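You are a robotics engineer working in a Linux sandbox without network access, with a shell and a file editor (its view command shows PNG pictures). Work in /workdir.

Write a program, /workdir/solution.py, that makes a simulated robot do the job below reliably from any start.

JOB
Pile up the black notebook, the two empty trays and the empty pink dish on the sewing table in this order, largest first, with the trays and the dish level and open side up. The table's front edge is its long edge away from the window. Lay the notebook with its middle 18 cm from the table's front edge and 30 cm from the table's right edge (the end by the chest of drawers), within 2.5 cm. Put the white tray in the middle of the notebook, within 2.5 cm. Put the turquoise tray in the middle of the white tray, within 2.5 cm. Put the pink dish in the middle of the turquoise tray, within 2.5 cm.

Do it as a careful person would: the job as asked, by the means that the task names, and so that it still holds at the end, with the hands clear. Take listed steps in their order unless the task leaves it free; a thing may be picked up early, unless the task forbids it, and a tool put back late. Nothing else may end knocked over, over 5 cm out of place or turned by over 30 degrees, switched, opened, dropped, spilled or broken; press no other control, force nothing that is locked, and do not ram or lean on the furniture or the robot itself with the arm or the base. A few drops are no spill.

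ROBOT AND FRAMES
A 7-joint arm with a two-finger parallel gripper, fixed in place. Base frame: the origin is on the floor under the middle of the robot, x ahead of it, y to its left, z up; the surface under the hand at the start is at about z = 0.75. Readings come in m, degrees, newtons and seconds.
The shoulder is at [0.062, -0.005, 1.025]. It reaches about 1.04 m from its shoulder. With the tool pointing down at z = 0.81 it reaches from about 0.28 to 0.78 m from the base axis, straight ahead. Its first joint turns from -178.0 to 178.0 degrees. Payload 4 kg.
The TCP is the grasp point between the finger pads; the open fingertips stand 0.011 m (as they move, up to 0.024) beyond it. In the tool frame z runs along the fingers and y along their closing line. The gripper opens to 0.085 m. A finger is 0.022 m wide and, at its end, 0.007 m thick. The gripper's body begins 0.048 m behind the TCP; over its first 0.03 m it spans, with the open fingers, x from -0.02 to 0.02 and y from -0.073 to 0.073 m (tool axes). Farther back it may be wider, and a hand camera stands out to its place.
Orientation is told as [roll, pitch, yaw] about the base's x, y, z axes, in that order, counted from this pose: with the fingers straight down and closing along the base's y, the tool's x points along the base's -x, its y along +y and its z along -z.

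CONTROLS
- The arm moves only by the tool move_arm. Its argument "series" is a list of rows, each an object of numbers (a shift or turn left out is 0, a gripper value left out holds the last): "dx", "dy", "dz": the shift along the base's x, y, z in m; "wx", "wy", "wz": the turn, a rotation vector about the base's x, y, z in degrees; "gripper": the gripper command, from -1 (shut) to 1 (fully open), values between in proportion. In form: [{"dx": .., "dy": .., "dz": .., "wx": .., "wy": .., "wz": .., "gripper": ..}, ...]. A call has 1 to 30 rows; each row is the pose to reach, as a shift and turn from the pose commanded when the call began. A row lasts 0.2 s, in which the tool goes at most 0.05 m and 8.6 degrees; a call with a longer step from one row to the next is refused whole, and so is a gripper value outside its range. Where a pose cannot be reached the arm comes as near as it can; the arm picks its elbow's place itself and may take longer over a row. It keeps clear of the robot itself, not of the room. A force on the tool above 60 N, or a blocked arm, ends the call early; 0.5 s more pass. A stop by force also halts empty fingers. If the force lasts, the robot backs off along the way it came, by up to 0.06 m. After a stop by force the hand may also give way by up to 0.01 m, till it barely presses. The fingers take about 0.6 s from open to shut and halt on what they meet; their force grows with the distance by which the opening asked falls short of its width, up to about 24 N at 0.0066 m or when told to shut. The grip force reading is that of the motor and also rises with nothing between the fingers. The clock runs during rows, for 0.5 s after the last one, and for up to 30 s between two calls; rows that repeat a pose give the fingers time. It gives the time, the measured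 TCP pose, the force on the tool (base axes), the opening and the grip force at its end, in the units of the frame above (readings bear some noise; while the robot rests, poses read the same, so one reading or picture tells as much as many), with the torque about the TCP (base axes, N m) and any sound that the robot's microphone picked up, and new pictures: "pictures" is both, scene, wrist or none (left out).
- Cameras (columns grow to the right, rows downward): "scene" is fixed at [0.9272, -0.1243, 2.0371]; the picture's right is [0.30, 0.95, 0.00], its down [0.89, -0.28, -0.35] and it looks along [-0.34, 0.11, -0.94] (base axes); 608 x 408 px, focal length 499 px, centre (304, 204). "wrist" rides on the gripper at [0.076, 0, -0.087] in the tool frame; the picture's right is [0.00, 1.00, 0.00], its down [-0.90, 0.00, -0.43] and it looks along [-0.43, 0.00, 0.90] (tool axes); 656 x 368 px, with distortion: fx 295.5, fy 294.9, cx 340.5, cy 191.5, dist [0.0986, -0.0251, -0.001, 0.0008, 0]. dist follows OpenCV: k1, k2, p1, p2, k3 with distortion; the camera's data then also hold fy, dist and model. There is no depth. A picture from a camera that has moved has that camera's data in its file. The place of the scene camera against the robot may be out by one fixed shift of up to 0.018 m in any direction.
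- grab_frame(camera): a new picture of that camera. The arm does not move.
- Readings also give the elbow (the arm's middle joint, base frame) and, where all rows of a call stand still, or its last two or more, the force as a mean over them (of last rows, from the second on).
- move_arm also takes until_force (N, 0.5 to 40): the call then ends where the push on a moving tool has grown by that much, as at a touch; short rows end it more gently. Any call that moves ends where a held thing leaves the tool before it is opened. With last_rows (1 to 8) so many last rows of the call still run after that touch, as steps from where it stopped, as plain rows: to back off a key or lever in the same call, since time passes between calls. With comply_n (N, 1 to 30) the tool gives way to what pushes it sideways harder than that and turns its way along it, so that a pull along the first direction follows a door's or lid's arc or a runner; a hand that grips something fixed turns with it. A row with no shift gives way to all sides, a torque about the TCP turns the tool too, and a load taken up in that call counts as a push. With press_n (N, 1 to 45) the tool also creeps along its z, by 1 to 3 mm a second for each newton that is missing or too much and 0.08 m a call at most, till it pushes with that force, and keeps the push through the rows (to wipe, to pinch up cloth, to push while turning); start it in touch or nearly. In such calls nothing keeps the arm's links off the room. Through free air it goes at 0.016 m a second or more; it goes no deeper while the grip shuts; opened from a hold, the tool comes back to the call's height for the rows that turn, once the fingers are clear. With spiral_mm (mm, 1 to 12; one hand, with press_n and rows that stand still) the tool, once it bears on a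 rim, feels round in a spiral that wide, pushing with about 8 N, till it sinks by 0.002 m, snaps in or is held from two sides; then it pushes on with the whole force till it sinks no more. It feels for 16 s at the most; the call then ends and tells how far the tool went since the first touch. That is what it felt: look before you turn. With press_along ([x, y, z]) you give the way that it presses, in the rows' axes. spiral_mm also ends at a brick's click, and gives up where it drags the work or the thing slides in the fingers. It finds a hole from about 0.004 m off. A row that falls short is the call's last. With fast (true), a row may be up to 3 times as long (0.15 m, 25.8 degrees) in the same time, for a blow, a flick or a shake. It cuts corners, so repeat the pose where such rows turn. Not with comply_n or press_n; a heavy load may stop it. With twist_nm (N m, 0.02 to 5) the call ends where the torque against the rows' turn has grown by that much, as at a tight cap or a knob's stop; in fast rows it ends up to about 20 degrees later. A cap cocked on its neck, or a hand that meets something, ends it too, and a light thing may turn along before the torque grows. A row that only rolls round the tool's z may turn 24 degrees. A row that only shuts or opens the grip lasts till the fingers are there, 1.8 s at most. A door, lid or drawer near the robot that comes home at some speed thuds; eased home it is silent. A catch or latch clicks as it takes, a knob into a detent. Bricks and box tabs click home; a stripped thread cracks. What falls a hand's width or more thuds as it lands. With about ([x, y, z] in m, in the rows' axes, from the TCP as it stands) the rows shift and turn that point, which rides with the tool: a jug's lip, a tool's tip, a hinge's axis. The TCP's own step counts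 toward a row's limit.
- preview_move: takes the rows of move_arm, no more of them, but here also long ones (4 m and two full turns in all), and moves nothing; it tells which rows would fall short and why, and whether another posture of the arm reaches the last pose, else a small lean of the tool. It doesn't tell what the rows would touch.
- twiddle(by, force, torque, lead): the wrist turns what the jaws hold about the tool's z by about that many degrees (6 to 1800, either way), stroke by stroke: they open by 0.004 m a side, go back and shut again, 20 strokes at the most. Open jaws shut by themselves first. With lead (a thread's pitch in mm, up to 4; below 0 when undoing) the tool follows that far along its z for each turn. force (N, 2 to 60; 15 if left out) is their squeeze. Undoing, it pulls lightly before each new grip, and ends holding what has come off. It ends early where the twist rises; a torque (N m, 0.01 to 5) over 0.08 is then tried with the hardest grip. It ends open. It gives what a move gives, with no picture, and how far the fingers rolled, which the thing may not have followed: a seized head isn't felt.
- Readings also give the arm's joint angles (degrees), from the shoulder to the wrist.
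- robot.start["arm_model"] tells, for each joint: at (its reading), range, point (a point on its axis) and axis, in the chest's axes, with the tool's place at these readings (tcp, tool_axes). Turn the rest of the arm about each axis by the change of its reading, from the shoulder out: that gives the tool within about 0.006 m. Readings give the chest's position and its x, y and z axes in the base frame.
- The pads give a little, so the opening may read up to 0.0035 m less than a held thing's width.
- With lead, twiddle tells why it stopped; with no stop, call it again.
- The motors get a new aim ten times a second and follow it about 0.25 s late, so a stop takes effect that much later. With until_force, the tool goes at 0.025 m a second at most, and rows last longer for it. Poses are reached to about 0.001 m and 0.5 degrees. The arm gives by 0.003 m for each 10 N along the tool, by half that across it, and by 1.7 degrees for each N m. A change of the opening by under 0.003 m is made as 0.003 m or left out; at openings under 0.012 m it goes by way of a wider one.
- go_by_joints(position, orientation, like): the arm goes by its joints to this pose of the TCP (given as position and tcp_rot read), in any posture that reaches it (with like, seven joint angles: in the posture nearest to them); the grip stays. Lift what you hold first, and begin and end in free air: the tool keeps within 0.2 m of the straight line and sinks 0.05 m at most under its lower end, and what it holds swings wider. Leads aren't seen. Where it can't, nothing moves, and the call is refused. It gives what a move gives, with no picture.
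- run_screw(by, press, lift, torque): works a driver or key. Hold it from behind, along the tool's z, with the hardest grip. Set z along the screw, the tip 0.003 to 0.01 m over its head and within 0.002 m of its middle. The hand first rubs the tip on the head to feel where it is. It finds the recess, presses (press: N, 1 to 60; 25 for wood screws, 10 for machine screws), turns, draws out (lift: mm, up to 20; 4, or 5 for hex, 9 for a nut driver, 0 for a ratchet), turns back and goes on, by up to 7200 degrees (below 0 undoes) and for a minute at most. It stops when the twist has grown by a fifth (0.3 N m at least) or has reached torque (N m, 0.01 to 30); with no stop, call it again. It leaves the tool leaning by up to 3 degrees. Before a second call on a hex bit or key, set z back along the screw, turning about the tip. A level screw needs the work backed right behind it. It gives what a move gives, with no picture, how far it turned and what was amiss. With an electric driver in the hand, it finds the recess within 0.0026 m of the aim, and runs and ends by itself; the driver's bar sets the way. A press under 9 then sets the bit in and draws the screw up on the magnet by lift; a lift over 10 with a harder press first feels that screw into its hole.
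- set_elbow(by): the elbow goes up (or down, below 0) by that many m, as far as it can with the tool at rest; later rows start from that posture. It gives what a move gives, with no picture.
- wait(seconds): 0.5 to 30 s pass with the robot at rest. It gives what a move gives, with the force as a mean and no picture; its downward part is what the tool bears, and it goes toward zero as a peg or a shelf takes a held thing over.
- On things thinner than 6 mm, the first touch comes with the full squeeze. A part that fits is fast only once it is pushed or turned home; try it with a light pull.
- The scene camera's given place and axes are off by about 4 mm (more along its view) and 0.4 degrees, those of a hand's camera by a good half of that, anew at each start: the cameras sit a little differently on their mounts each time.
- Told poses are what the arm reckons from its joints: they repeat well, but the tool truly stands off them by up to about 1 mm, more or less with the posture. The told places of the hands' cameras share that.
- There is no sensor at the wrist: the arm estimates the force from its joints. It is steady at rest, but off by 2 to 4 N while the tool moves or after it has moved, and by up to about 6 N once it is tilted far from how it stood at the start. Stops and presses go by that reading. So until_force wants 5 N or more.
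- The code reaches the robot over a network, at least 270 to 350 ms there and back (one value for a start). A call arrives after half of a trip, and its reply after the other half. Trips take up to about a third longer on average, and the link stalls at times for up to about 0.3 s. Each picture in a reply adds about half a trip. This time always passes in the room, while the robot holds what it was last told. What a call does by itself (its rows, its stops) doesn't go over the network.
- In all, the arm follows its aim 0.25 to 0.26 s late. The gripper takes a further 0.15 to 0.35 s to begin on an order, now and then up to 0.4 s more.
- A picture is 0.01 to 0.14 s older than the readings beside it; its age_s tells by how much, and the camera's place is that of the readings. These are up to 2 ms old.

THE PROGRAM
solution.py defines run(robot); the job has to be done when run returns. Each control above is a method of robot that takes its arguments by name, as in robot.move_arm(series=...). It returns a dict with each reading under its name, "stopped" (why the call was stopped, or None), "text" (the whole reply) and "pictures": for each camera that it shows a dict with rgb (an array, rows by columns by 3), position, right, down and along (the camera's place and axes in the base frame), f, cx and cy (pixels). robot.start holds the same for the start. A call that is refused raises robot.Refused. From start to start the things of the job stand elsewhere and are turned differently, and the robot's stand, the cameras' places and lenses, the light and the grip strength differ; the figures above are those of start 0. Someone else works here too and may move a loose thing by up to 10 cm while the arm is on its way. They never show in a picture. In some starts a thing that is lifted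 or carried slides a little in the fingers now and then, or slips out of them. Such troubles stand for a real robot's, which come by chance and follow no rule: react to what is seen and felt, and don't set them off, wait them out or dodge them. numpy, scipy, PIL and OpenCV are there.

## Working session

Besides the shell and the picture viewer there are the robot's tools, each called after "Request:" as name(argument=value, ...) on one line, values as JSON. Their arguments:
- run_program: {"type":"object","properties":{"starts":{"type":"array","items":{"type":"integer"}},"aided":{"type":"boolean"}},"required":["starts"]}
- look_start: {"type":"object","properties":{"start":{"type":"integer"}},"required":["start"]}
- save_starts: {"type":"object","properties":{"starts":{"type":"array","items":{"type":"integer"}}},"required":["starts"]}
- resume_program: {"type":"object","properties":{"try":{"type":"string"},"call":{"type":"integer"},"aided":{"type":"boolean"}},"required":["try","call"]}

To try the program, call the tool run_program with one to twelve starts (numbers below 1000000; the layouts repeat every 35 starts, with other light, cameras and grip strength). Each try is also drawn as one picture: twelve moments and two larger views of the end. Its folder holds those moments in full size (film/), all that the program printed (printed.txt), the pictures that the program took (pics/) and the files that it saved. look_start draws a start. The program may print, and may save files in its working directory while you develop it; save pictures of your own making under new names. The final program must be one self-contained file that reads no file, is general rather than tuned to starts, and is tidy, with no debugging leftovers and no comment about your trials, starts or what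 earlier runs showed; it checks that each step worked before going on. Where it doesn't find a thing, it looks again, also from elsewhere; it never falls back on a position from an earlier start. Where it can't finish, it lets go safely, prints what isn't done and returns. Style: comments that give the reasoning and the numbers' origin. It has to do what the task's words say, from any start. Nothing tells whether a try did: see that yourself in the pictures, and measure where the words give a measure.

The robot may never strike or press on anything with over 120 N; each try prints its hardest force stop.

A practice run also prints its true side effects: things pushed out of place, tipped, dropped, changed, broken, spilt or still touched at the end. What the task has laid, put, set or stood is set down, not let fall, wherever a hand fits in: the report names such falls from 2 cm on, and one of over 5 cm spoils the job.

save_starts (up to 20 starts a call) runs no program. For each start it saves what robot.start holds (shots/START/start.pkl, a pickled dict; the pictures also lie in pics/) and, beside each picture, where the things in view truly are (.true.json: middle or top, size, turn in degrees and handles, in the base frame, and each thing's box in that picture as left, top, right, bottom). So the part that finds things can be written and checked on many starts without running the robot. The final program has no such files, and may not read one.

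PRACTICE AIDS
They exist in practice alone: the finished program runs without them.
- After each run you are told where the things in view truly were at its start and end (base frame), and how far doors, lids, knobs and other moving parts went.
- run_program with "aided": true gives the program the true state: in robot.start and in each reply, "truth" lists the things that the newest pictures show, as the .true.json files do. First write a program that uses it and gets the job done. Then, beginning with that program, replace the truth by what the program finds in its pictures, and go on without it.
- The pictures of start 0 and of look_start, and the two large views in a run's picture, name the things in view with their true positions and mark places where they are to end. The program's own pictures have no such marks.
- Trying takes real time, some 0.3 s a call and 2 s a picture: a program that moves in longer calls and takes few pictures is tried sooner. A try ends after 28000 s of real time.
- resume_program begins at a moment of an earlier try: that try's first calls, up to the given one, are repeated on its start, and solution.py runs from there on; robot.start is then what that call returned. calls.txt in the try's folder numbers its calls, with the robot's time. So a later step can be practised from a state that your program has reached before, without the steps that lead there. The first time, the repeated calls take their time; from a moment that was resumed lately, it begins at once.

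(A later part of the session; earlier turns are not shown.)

```bash
cd /workdir && ls && ls dev && cat dev/build.sh && cat dev/p1.py dev/p2.py
```

```text
dev
pics
runs
shots
solution.py
start0
a1.py
build.sh
cal.py
data.py
e1.py
e2.py
e3.py
final.py
lib0.py
m1.png
m2.png
mont.py
ortho.py
p1.py
p1_old.py
p2.py
p2_old.py
p3.py
p4.py
pm.py
t1.py
t2.py
t3.py
t4.py
t5.py
t6.py
tab.py
vt.py
wrap.py
z.png
z.py
#!/bin/sh
cd /workdir
cat dev/p1.py dev/p2.py dev/p3.py dev/p4.py > dev/final.py
if [ "$1" = final ]; then cp dev/final.py solution.py; else cat dev/final.py dev/wrap.py $2 > solution.py; fi
python3 -m py_compile solution.py && rm -rf __pycache__ && wc -l solution.py
"""Pile up the notebook, the white tray, the turquoise tray and the pink dish.

All four are wider than the gripper opens. So the notebook is slid over the table under
two pressing fingertips, and the trays and the dish are carried by a pinch on one wall.
The turquoise tray is nested in the white one, and the dish is set across it.

Everything is located with the wrist camera, by fitting each thing's outline. The main
loop looks at the pile and mends its lowest wrong layer, so a thing that has been moved
or has slipped is dealt with like one that has not been fetched yet.

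Units: metres, degrees, newtons; positions are in the base frame unless said otherwise.
"""
from collections import namedtuple
from contextlib import suppress
from itertools import chain

import cv2
import numpy as np
from scipy.spatial.transform import Rotation

# ------------------------------------------------------------------------------ the job

# Outer sizes of the things; "corner" is the radius of their corners seen from above.
Thing = namedtuple("Thing", "name length width height corner")
NOTEBOOK = Thing("notebook", 0.210, 0.151, 0.013, 0.007)
WHITE = Thing("white tray", 0.170, 0.110, 0.018, 0.012)
TURQUOISE = Thing("turquoise tray", 0.160, 0.090, 0.016, 0.012)
PINK = Thing("pink dish", 0.140, 0.100, 0.024, 0.012)
CHALK = Thing("chalk", 0.046, 0.046, 0.007, 0.023)  # a disc that covers the triangle
PILE = (NOTEBOOK, WHITE, TURQUOISE, PINK)
WALL, FLOOR = 0.003, 0.004  # thickness of the trays' walls and floors

TABLE_Z = 0.75
GOAL = (0.18, 0.30)  # the notebook's middle, from the front edge and from the right edge
ALLOWED = 0.016  # off centre: the job's 2.5 cm, less a margin for errors of measurement

# The sewing machine stands fixed on the table; its box, in the table's frame.
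MACHINE = np.array([[0.33, 0.50, 0.0], [0.53, 0.98, 0.34]])


class Unfinished(Exception):
    """The job can't go on."""


# ----------------------------------------------------------------------------- geometry

UP = np.array([0.0, 0.0, 1.0])
FLAT = np.array([1.0, 1.0, 0.0])
TOOL_DOWN = np.diag([-1.0, 1.0, -1.0])  # the tool's axes at orientation [0, 0, 0]


def turn(vector):
    return Rotation.from_rotvec(vector, degrees=True).as_matrix()


def unit(vector):
    return vector / np.linalg.norm(vector, axis=-1, keepdims=True)


def bearing(vector):
    return float(np.degrees(np.arctan2(vector[1], vector[0])))


def half_turn(angle, lowest=-90.0):
    """The angle, changed by half turns into [lowest, lowest + 180)."""
    return (angle - lowest) % 180.0 + lowest


def lean_of(axis):
    """The rotation vector that tips the vertical onto this axis."""
    normal = np.cross(UP, axis)
    sine = np.linalg.norm(normal)
    return normal * np.degrees(np.arctan2(sine, axis[2])) / max(sine, 1e-9)


class Pose(namedtuple("Pose", "pos rot")):
    """A frame. A thing's has its origin under its middle, x along it and z up."""

    def __matmul__(self, other):
        return Pose(self.pos + self.rot @ other.pos, self.rot @ other.rot)

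    def inverse(self):
        return Pose(-self.rot.T @ self.pos, self.rot.T)

    def apply(self, points):
        return np.asarray(points) @ self.rot.T + self.pos

    def shifted(self, by):
        return Pose(self.pos + by, self.rot)

    def at_height(self, z):
        return Pose(self.pos * FLAT + UP * z, self.rot)

    @property
    def yaw(self):
        return bearing(self.rot[:, 0])

    @property
    def tilt(self):
        return float(np.linalg.norm(lean_of(self.rot[:, 2])))


def level_pose(point, z, yaw):
    return Pose(np.array([point[0], point[1], z]), turn(UP * yaw))


def apart(a, b):
    """Distance of two points as seen from above."""
    return float(np.hypot(a[0] - b[0], a[1] - b[1]))


def outline(thing, spacing=0.004):
    """Points round a thing's underside and their outward normals, in its own frame."""
    core = np.array([thing.length / 2 - thing.corner, thing.width / 2 - thing.corner, 0])
    hubs = core * np.array([[1, 1, 0], [-1, 1, 0], [-1, -1, 0], [1, -1, 0]])
    points, normals = [], []
    for side in range(4):
        start, end = hubs[side], hubs[(side + 1) % 4]
        arc = np.linspace(0, 90, max(1, round(1.57 * thing.corner / spacing)), endpoint=False)
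        run = np.linspace(0, 1, max(1, round(apart(start, end) / spacing)), endpoint=False)
        for angle, part in [(a, 0) for a in arc] + [(90, p) for p in run]:
            angle = np.radians(90 * side + angle)
            normals.append([np.cos(angle), np.sin(angle), 0])
            points.append(start + (end - start) * part)
    return np.array(points) + thing.corner * np.array(normals), np.array(normals)


def body(thing, pose):
    """Points round a thing's foot and round its top edge."""
    ring = outline(thing, 0.008)[0]
    return pose.apply(np.vstack([ring, ring + UP * thing.height]))


def distance_to(thing, pose, points):
    """Distance of points from a thing's outline as seen from above; below 0 inside."""
    local = (np.asarray(points)[..., :2] - pose.pos[:2]) @ turn(UP * pose.yaw)[:2, :2]
    over = np.abs(local) - [thing.length / 2 - thing.corner, thing.width / 2 - thing.corner]
    return (np.linalg.norm(np.maximum(over, 0), axis=-1)
            + np.minimum(over.max(axis=-1), 0) - thing.corner)


def fingertip(opening):
    """How far the fingertips stand beyond the TCP; measured by touching the table."""
    return float(np.interp(opening, [0.015, 0.03, 0.06, 0.085], [0.0241, 0.0234, 0.019, 0.011]))


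# ------------------------------------------------------------------------------- vision


def ramp(value, zero, one):
    return np.clip((value - zero) / (one - zero), 0, 1)


def sample(image, pixels):
    """The image at an array (rows, columns, 2) of pixel positions; 0 outside of it."""
    return cv2.remap(image, pixels.astype(np.float32), None, cv2.INTER_LINEAR)


def white_balance(rgb):
    """The camera's colour cast, from the table: the largest bright, unclipped area."""
    pixels = cv2.blur(rgb.astype(np.float32), (5, 5)).reshape(-1, 3)
    pixels = pixels[pixels.max(axis=1) < 245]
    bright = pixels[pixels.mean(axis=1) > np.percentile(pixels.mean(axis=1), 70)]
    return np.median(bright / bright.mean(axis=1, keepdims=True), axis=0)


class View:
    """A wrist picture without distortion and colour cast, its pixels sorted by thing."""

    def __init__(self, picture, tool, opening, cast, camera_error):
        self.tool = tool
        self.origin = np.array(picture["position"], float) + tool.rot @ camera_error
        self.axes = np.array([picture["right"], picture["down"], picture["along"]], float)
        self.focal = np.array([picture["f"], picture.get("fy", picture["f"])])
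        self.centre = np.array([picture["cx"], picture["cy"]])
        lens = np.array([[self.focal[0], 0, self.centre[0]],
                         [0, self.focal[1], self.centre[1]], [0, 0, 1]])
        dist = np.array(picture.get("dist", np.zeros(5)), float)
        raw = (picture["rgb"] / cast).astype(np.float32)
        self.rgb = cv2.GaussianBlur(cv2.undistort(raw, lens, dist), (0, 0), 0.7)
        inside = cv2.undistort(np.ones(raw.shape[:2], np.float32), lens, dist) > 0.99

        # Log ratios of the channels change little with light and shade. Against the
        # table (0, 0), red/green and green/blue are about: white tray (0.03, 0.05),
        # turquoise tray (-0.19, 0.01), dish (0.24, 0.10), chalk (-0.14, -0.19), wooden
        # floor (0.19, 0.25). The ramps lie between those.
        logs = np.log(cv2.GaussianBlur(self.rgb, (0, 0), 0.8) + 4)
        rg, gb = logs[..., 0] - logs[..., 1], logs[..., 1] - logs[..., 2]
        grey = self.rgb.mean(axis=2)
        neutral = ramp(np.abs(rg), 0.13, 0.08) * ramp(np.abs(gb), 0.17, 0.12)
        # Exposure is automatic, so brightness counts relative to the table's, which is
        # among the brightest neutral pixels even where the notebook fills the picture.
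        # The notebook has about 0.35 of it, a tray's shaded wall 0.4 to 0.7.
        usual, brightest = np.percentile(grey[inside & (neutral > 0.5)], [80, 98])
        light = grey / float(max(usual, 0.85 * brightest))
        lit = ramp(light, 0.2, 0.3)
        self.table = neutral * ramp(light, 0.55, 0.65)
        self.member = {
            NOTEBOOK: neutral * ramp(light, 0.85, 0.25),
            WHITE: (neutral * ramp(0.5 * rg + gb, 0.015, 0.045) * ramp(rg, -0.05, -0.02)
                    * ramp(light, 0.45, 0.55)),
            TURQUOISE: lit * ramp(rg, -0.06, -0.12) * ramp(gb, -0.10, -0.06),
            PINK: (lit * ramp(rg, 0.10, 0.16) * ramp(rg, 0.55, 0.45)
                   * ramp(gb - 0.7 * rg, 0.02, -0.02)),
            CHALK: lit * ramp(rg, -0.04, -0.08) * ramp(gb, -0.08, -0.13),
        }

        self.near_white = cv2.dilate(cv2.medianBlur(self.member[WHITE], 3), np.ones((13, 13)))

        # The fingers are whatever is dark and colourless in the place where they belong.
        dark = (light < 0.55) & (self.member[TURQUOISE] + self.member[PINK] < 0.5) | (light < 0.3)
        fingers = cv2.morphologyEx(self.finger_zone(opening) * dark, cv2.MORPH_CLOSE,
                                   np.ones((7, 7)))
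        self.valid = cv2.erode((inside & (fingers == 0)).astype(np.float32), np.ones((5, 5)),
                               borderValue=0)

    def project(self, points):
        local = (points - self.origin) @ self.axes.T
        return self.centre + self.focal * local[..., :2] / np.maximum(local[..., 2:], 0.005)

    def hull(self, points):
        """A mask of the pixels that a convex body with these points covers."""
        mask = np.zeros(self.rgb.shape[:2], np.uint8)
        ahead = points[(points - self.origin) @ self.axes[2] > 0.005]
        if len(ahead) > 2:
            cv2.fillConvexPoly(mask, cv2.convexHull(self.project(ahead).astype(np.int32)), 1)
        return mask

    def hide(self, points):
        """Leave out a known body, so that what lies behind it doesn't count as missing."""
        self.valid = self.valid * (1 - self.hull(points))

    def finger_zone(self, opening):
        """A generous mask of the fingers and their links, from cross-sections along them."""
        half, tip = opening / 2, fingertip(opening)
        sections = [(0.012, half - 0.002, half + 0.012, tip),  # |x|, y from, y to, z
                    (0.013, half - 0.002, half + 0.018, tip - 0.016),
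                    (0.014, half - 0.003, half + 0.022, tip - 0.038),
                    (0.018, half - 0.012, half + 0.028, tip - 0.040),
                    (0.020, 0.0, 0.075, -0.055)]
        return np.max([self.hull(self.tool.apply([(sign * x, side * y, z) for x, y0, y1, z in pair
                                                  for sign in (1, -1) for y in (y0, y1)]))
                       for side in (1, -1) for pair in zip(sections, sections[1:])], axis=0)

    def from_above(self, image, grid, z):
        """The image as a map of the plane at height z; grid holds the cells' x and y."""
        return sample(image, self.project(np.dstack([grid, np.full(grid.shape[:2], z)])))


def cells(x_range, y_range, size):
    return np.dstack(np.meshgrid(np.arange(*x_range, size), np.arange(*y_range, size),
                                 indexing="ij"))


def fit_line(points):
    """Slope and offset of the line v = a * u + b that most points (u, v) lie on, or None."""
    if len(points) < 60:
        return None
    u, v = np.array(points).T
    pairs = np.random.default_rng(0).integers(len(u), size=(200, 2))
    pairs = pairs[np.abs(u[pairs[:, 0]] - u[pairs[:, 1]]) > 0.08]
    lines = [np.polyfit(u[pair], v[pair], 1) for pair in pairs]
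    near = max((np.abs(np.polyval(line, u) - v) < 0.004 for line in lines), key=np.sum, default=[])
    return np.polyfit(u[near], v[near], 1) if np.sum(near) >= 60 else None


def find_table(views):
    """The table's frame, or None: origin at the front right corner, x toward the window.

    The robot faces the front edge, so the right end is toward -y. The edges are where
    the bright top begins along the rows and the columns of a map of the table's plane.
    """
    size = 0.002
    grid = cells((0.05, 1.0), (-0.8, 0.8), size)
    front, right = [], []
    for view in views:
        valid = view.from_above(view.valid, grid, TABLE_Z) > 0.99
        top = valid & (view.from_above(view.table, grid, TABLE_Z) > 0.5)
        top = cv2.morphologyEx(top.astype(np.uint8), cv2.MORPH_OPEN, np.ones((5, 5)))
        count, labels, stats, _ = cv2.connectedComponentsWithStats(top)
        if count < 2:
            continue
        top = labels == 1 + np.argmax(stats[1:, cv2.CC_STAT_AREA])
        for j, i in enumerate(top.argmax(axis=0)):
            if i >= 5 and valid[i - 5:i, j].all():
                front.append((grid[i, j, 1], grid[i, j, 0] - size / 2))
        for i, j in enumerate(top.argmax(axis=1)):
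            if j >= 5 and valid[i, j - 5:j].all():
                right.append((grid[i, j, 0], grid[i, j, 1] - size / 2))
    front, right = fit_line(front), fit_line(right)
    if front is None or right is None or abs(front[0] + right[0]) > 0.05:  # 3 degrees off square
        return None
    corner = np.linalg.solve([[1, -front[0]], [-right[0], 1]], [front[1], right[1]])
    return level_pose(corner, TABLE_Z, bearing([1, -front[0]]))


def search(view, thing, table, z):
    """A rough level pose of the thing at height z anywhere over the table, or None.

    A band inside the outline must have the thing's colour and a band outside must not.
    Bands, because the white tray's floor loses its tint where it is overexposed.
    """
    size = 0.004
    x, y = table.pos[:2]
    grid = cells((x - 0.06, x + 0.85), (y - 0.06, y + 1.1), size)
    top = z + thing.height
    known = view.from_above(view.valid, grid, top)
    if thing is NOTEBOOK:  # the robot's stand beside the table is black too
        rays = np.dstack([grid, np.full(grid.shape[:2], top)]) - view.origin
        ground = view.origin + rays * (view.origin[2] - TABLE_Z) / (view.origin[2] - top)
        known *= table.inverse().apply(ground)[..., :2].min(axis=2) > 0.004
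    colour = ramp(view.from_above(view.member[thing], grid, top), 0.4, 0.6) * known
    if colour.sum() * size ** 2 < 0.03 * thing.length * thing.width:
        return None
    span = size * round(np.hypot(thing.length, thing.width) / 2 / size + 7)
    patch = cells((-span, span + size / 2), (-span, span + size / 2), size)
    best, found = 0.45, None
    for yaw in range(0, 180, 6) if thing in PILE else [0]:
        depth = distance_to(thing, level_pose((0, 0), 0, yaw), patch)
        inner = (depth < -0.002) & (depth > -0.018) if thing in PILE else depth < -0.012
        score, enough = 0, True
        for band, sign in ((inner, 1), ((depth > 0.004) & (depth < 0.020), -1)):
            kernel = (band / band.sum()).astype(np.float32)
            cover, hits = (cv2.filter2D(image, -1, kernel, borderType=cv2.BORDER_CONSTANT)
                           for image in (known, colour))
            # The constant makes a whole outline win over a part of one.
            score += sign * hits / (cover + 0.1)
            enough &= cover > 0.4
        score = np.where(enough, score, 0)
        at = np.unravel_index(score.argmax(), score.shape)
        if score[at] > best:
            best, found = score[at], level_pose(grid[at], z, yaw)
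    return found


# Weights on red, green and blue for a signal that is higher on the thing than on all its
# neighbours. The coloured ones ignore brightness, so that a bright rim nearby doesn't
# draw their edges; the dish's also ignores the brown of the floor.
SIGNAL = {NOTEBOOK: np.array([-1, -1, -1]) / 3, WHITE: np.array([10, 1, -8]) / 3,
          TURQUOISE: np.array([-1.5, 1.5, 0]), PINK: np.array([1.5, -2.8, 1.3])}


def find_edges(view, thing, pose, reach):
    """Look for the thing's silhouette up to `reach` pixels from where the pose puts it.

    Returns the outline points that could show (in the thing's frame), their outward
    normals in the picture, the edges' pixel positions, and which of them were found.
    """
    ring, outward = outline(thing)
    # A wall's silhouette is its top edge, or its foot where the camera sees its outside.
    # Both edges are rounded off; the offsets come from pictures of known poses.
    foot = ring - outward * 0.001 + UP * 0.002
    rim = ring + UP * (thing.height - 0.003)
    pixels = view.project(pose.apply(rim))
    tangent = unit(np.roll(pixels, -1, axis=0) - np.roll(pixels, 1, axis=0))
    normals = tangent[:, ::-1] * [1, -1]
    normals *= np.sign(np.sum(normals * (pixels - pixels.mean(axis=0))))
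    lower = np.sum((view.project(pose.apply(foot)) - pixels) * normals, axis=1) > 0
    points = np.where(lower[:, None], foot, rim)
    pixels = view.project(pose.apply(points))

    # Profiles across the outline in half pixels. The edge is the steepest fall of the
    # thing's signal among the places that have its colour 2.5 pixels inside only.
    pad = 5
    steps = np.arange(-2 * reach - pad, 2 * reach + pad + 1) / 2
    lines = pixels[:, None] + normals[:, None] * steps[:, None]
    valid = sample(view.valid, lines)
    member = sample(view.member[thing], lines)
    # The white rim, up to 9 pixels wide, may be overexposed: its tint can lie further in.
    within = sample(view.near_white, lines) if thing is WHITE else member
    drop = (within[:, :-2 * pad] - member[:, 2 * pad:]) * valid[:, :-2 * pad] * valid[:, 2 * pad:]
    fall = -np.gradient(sample(view.rgb, lines) @ SIGNAL[thing], axis=1)[:, pad:-pad]
    # The notebook's own shadow is nearly as dark as it, so a small drop must do there.
    strength = fall * (ramp(drop, 0.05, 0.3) if thing is NOTEBOOK else ramp(drop, 0.25, 0.6))
    peak = strength.argmax(axis=1)
    window = np.abs(np.arange(strength.shape[1]) - peak[:, None]) <= 3
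    weight = window * np.maximum(strength - 0.6 * strength.max(axis=1, keepdims=True), 0)
    shift = weight @ steps[pad:-pad] / (weight.sum(axis=1) + 1e-9)

    inside = sample(view.valid, (pixels - 2 * normals)[None])[0]
    show = (inside > 0.5) & (sample(view.valid, (pixels + 3 * normals)[None])[0] > 0.99)
    edges = pixels + normals * shift[:, None]
    return points[show], normals[show], edges[show], strength.max(axis=1)[show] > 1


class Fit(namedtuple("Fit", "pose seen match")):
    """A pose, the share of its outline that is in sight, and the share of that found there.

    Right poses match by 0.8 or more, or by 0.7 in deep shade; wrong ones by under 0.5.
    """

    @property
    def score(self):
        return self.match if self.seen > 0.15 else 0.0

    @property
    def good(self):
        return self.score > (0.6 if self.seen > 0.35 else 0.8)  # a scrap can match by chance

    @property
    def sure(self):
        return self.score > 0.8


NO_FIT = Fit(None, 0.0, 0.0)

# How far a guess may be off: shifts along and turns about the thing's x, y and z.
STANDING = (0.01, 0.01, 0, 0, 0, 5)
ANY_HEIGHT = (0.01, 0.01, 0.01, 0, 0, 5)
ANY_POSE = (0.02, 0.02, 0.01, 5, 5, 10)
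IN_HAND = (0.005, 0.005, 0.005, 4, 4, 3)


def fit_outline(view, thing, guess, spread, pivot=(0, 0, 0)):
    """The pose near the guess whose silhouette fits best, by robust Gauss-Newton steps.

    The turns are taken about `pivot`, a point in the thing's frame.
    """
    spread, pivot = np.array(spread, float), np.array(pivot, float)

    def posed(x):
        rot = turn(x[3:] * spread[3:])
        return guess @ Pose(x[:3] * spread[:3] + pivot - rot @ pivot, rot)

    def misses(x):
        return np.sum((view.project(posed(x).apply(points)) - edges) * normals, axis=1)

    x = np.zeros(6)
    widest = 0.018 * view.focal[0] / np.linalg.norm(guess.pos - view.origin)  # 18 mm in pixels
    for reach in [r for r in (40, 40, 24, 24, 14, 14) if r < widest] + [8, 8, 5, 4, 4]:
        points, normals, edges, found = find_edges(view, thing, posed(x), reach)
        if found.sum() < 10:
            return Fit(guess, len(points) / len(outline(thing)[0]), 0.0)
        for scale in (reach / 2, reach / 3, reach / 4):
            miss = misses(x)
            jacobian = np.array([misses(x + d) - miss for d in 1e-3 * np.eye(6)]).T / 1e-3
            # Neighbouring points err alike, so twenty of them count as one of 0.4 pixels.
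            weight = found / (1 + (miss / scale) ** 2) ** 2 / (20 * 0.4 ** 2)
            information = jacobian.T @ (jacobian * weight[:, None]) + np.eye(6)
            x = x - np.linalg.solve(information, jacobian.T @ (weight * miss) + x)
    return Fit(posed(x), len(points) / len(outline(thing)[0]),
               float(np.mean(found & (np.abs(misses(x)) < 2.5))))


def best_of(fits):
    """The best of these fits; they are tried only until one is sure."""
    best = NO_FIT
    for fit in fits:
        best = max(best, fit, key=lambda f: f.score)
        if best.sure:
            break
    return best
```

```bash
cd /workdir && cat dev/p3.py dev/wrap.py
```

```text
# ------------------------------------------------------------------------------ the arm

SHOULDER = np.array([0.062, -0.005, 1.025])
OPEN = 0.085
# The last joint's stop lies near a yaw of 0. Between 70 and 250 degrees it is never met
# anywhere over this end of the table, and that half turn is all a symmetric gripper needs.
LOWEST_YAW = 70.0
CRUISE_Z = 0.85  # here the fingertips pass 2 cm over the finished pile


def tool_pose(position, yaw, lean=(0, 0, 0)):
    return Pose(np.array(position, float), turn(lean) @ turn(UP * yaw) @ TOOL_DOWN)


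def yaw_and_lean(tool):
    lean = lean_of(-tool.rot[:, 2])
    return bearing((turn(lean).T @ tool.rot @ TOOL_DOWN)[:, 0]) % 360, lean


def drawn_back(tool, by):
    return tool.shifted(-by * tool.rot[:, 2])


def in_reach(tool):
    """The wrist, 0.31 m behind the TCP, gets 0.73 m from the shoulder with a straight arm."""
    return (np.linalg.norm(drawn_back(tool, 0.31).pos - SHOULDER) < 0.705
            and apart(tool.pos, (0, 0)) > 0.3)


def clear_of_machine(tool, table):
    """Tests balls round the gripper, the camera, the hand's neck and the wrist."""
    centres = table.inverse().apply(tool.apply(
        [(0, 0, -0.04), (0.076, 0, -0.1), (0, 0, -0.2), (0, 0, -0.31)]))
    gaps = np.linalg.norm(centres - np.clip(centres, *MACHINE), axis=1)
    return bool(np.all(gaps > [0.085, 0.055, 0.07, 0.07]))


def path(start, goal, step=0.04, twist=7.0, pivot=(0, 0, 0)):
    """Tool poses up to the goal, between which a point of the tool's frame goes straight."""
    (yaw0, lean0), (yaw1, lean1) = yaw_and_lean(start), yaw_and_lean(goal)
    first, last = start.apply(pivot), goal.apply(pivot)
    angle = abs(yaw1 - yaw0) + np.linalg.norm(lean1 - lean0)
    count = int(np.ceil(max(np.linalg.norm(last - first) / step, angle / twist, 1)))
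    poses = []
    for part in np.arange(1, count + 1) / count:
        tool = tool_pose(first + (last - first) * part, yaw0 + (yaw1 - yaw0) * part,
                         lean0 + (lean1 - lean0) * part)
        poses.append(tool.shifted(-tool.rot @ pivot))
    return poses


class Hand:
    """The robot's controls in terms of absolute poses."""

    def __init__(self, robot):
        self.robot = robot
        self.reading = robot.start

    @property
    def pose(self):
        rot = Rotation.from_euler("xyz", self.reading["tcp_rot"], degrees=True).as_matrix()
        return Pose(np.array(self.reading["position"], float), rot @ TOOL_DOWN)

    @property
    def opening(self):
        return self.reading["gripper_width"]

    @property
    def pinching(self):
        """Shut empty fingers read 0, one wall 2.8 mm, the walls of two nested trays 5.5 mm."""
        return 0.001 < self.opening < 0.008

    def follow(self, poses, opening=None, **options):
        """Go through the poses; tells whether that ran to its end without a stop."""
        for first in range(0, len(poses), 24):  # keeps a call's turn under 180 degrees
            here, rows = self.pose, []
            for pose in poses[first:first + 24]:
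                twist = Rotation.from_matrix(pose.rot @ here.rot.T).as_rotvec(degrees=True)
                rows.append(dict(zip(("dx", "dy", "dz", "wx", "wy", "wz"),
                                     map(float, [*(pose.pos - here.pos), *twist]))))
                if opening is not None:
                    rows[-1]["gripper"] = 2 * opening / OPEN - 1
            self.reading = self.robot.move_arm(series=rows, **options)
            if self.reading["stopped"] or apart(self.pose.pos, pose.pos) > 0.008:
                return False
        return True

    def go(self, goal, step=0.04, **options):
        return self.follow(path(self.pose, goal, step), **options)

    def grip(self, opening):
        self.reading = self.robot.move_arm(series=[{"gripper": 2 * opening / OPEN - 1}])

    def feel_down_to(self, z):
        """Lower the TCP till it touches; 6 N is safely over the force reading's error."""
        return not self.go(self.pose.at_height(z), step=0.003, until_force=6)

    def withdraw(self):
        """Come straight up out of whatever the fingers are in."""
        for _ in range(3):  # leaving a thing that was pressed on can count as a stop
            if self.pose.pos[2] > CRUISE_Z - 0.005:
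                return
            self.go(drawn_back(self.pose, (CRUISE_Z - self.pose.pos[2]) / -self.pose.rot[2, 2]),
                    step=0.015)
        raise Unfinished("the hand can't rise")

    def unwind(self, position):
        """Take up a posture with the elbow up and the last joint far from its stop."""
        here = self.pose
        above = np.array([position[0], np.clip(here.pos[1], -0.3, 0.3), position[2]])
        if not self.go(Pose(above, here.rot)):
            raise Unfinished("the hand can't rise")
        shoulder = bearing(position)
        self.reading = self.robot.go_by_joints(position=list(position), orientation=[0, 0, 90],
                                               like=[shoulder, 10, 0, 75, 0, 95, -90 - shoulder])

    def snapshot(self):
        return self.robot.grab_frame(camera="wrist")["pictures"]["wrist"], self.pose, self.opening




# ---- development logging ----
import pickle, traceback, time, functools
NAME={NOTEBOOK:'notebook',WHITE:'clip tray',TURQUOISE:'bobbin tray',PINK:'button dish',CHALK:"tailor's chalk"}
LOG=open('log.txt','w'); TRUTH={}; SHOTS=[]; JOB=[]
def log(*a): print(*a,file=LOG,flush=True)
def r3(v,k=1000): return '['+' '.join('%.1f'%(x*k) for x in np.ravel(v))+']'
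def fp(th,p):
    s='%s %s y%.1f t%.1f'%(th.name[:2],r3(p.pos),p.yaw,p.tilt)
    t=TRUTH.get(NAME[th])
    if t: s+=' ERR%s y%.1f t%.0f'%(r3(p.apply([0,0,th.height/2])-t['centre']),half_turn(p.yaw-t['yaw']-90*(t['size'][0]<t['size'][1])),t['tilt'])
    return s
class Spy:
    def __init__(s,r): s.r=r; s.start=r.start; s.Refused=r.Refused; s.n=0
    def move_arm(s,**k):
        s.n+=1; o=s.r.move_arm(**k)
        opt={a:b for a,b in k.items() if a!='series'}
        if o['stopped'] or opt: log('   #%d t%.0f'%(s.n,o['t']),len(k['series']),opt,r3(o['position']),r3(o['tcp_rot'],1),'F',r3(o['wrist_force'],1),'w%.1f'%(o['gripper_width']*1000),(o['stopped'] or '')[:60])
        return o
    def go_by_joints(s,**k): s.n+=1; o=s.r.go_by_joints(**k); log('joints',o['joint angles']); return o
    def grab_frame(s,**k):
        s.n+=1; o=s.r.grab_frame(**k)
        for t in [t for t in o.get('truth',[]) if 'centre' in t]:
            if t['name'] in TRUTH and 'centre' in t and t['name'] in NAME.values() and apart(t['centre'],TRUTH[t['name']]['centre'])>0.004 and not JOB[0].hand.pinching: log('   TRUE MOVE',t['name'],TRUTH[t['name']]['centre'],t['centre'])
            TRUTH[t['name']]=t
        j=JOB[0]; SHOTS.append(dict(n=s.n,p=j.hand.pose.pos,R=j.hand.pose.rot,w=j.hand.opening,cast=j.scene.cast,e=j.scene.camera_error,table=j.scene.table and tuple(j.scene.table),poses={t.name:tuple(p) for t,p in j.scene.poses.items()},truth=dict(TRUTH),cam={a:b for a,b in o['pictures']['wrist'].items() if a!='rgb'}))
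        pickle.dump(SHOTS,open('shots.pkl','wb'))
        y,l=yaw_and_lean(j.hand.pose)
        log(' pic #%d t%.0f'%(s.n,j.hand.reading['t']),r3(j.hand.pose.pos),'yaw %.0f'%y,r3(l,1),'w%.1f'%(j.hand.opening*1000))
        return o
def traced(cls,name,after=None):
    f=getattr(cls,name)
    def g(self,*a,**k):
        if after is None: log(name.upper(),*[x.name for x in a if isinstance(x,Thing)],k or '')
        o=f(self,*a,**k)
        if after: after(self,o,*a,**k)
        return o
    setattr(cls,name,g)
for n in ('survey','locate','slide_notebook','move','pick','deliver','carry'): traced(Job,n)
def _find(self,o,view,thing,disturbed=False):
    if o.seen>0.15 or disturbed: log('     %s%s s%.2f m%.2f'%('*' if disturbed else '',fp(thing,o.pose) if o.pose else thing.name+' none',o.seen,o.match))
traced(Scene,'follow',_find)
traced(Scene,'discover',lambda s,o,v,t,g=None:_find(s,o,v,t,True))
traced(Job,'calibrate',lambda s,o: log('CAMERA',r3(s.scene.camera_error),'table',r3(s.scene.table.pos),round(s.scene.table.yaw,2),'chalk',s.scene.poses.get(CHALK) and r3(s.scene.poses[CHALK].pos)))
traced(Job,'check_hold',lambda s,o,th,h: log('     HELD',fp(th,s.scene.poses[th]),'in tool',r3(o.pos),r3(lean_of(-o.rot[:,2]),1)) if o else log('     LOST'))
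_cg=choose_grasp
def choose_grasp(scene,thing,failed):
    g=_cg(scene,thing,failed); t=scene.poses[thing]@g.tool; y,l=yaw_and_lean(t)
    log('   grasp',r3(g.tool.pos),'yaw %.0f'%y,r3(l,1),g.opening,'room %.1f'%(1000*finger_room(scene,thing,t,g.opening))); return g
_init=Job.__init__
def _i(self,r): _init(self,r); JOB[:]=[self]
Job.__init__=_i
_run=run
def run(robot):
    t0=time.process_time()
    try: _run(Spy(robot))
    except Exception: log(traceback.format_exc()); print(traceback.format_exc()[-600:])
    log('cpu',time.process_time()-t0)
```

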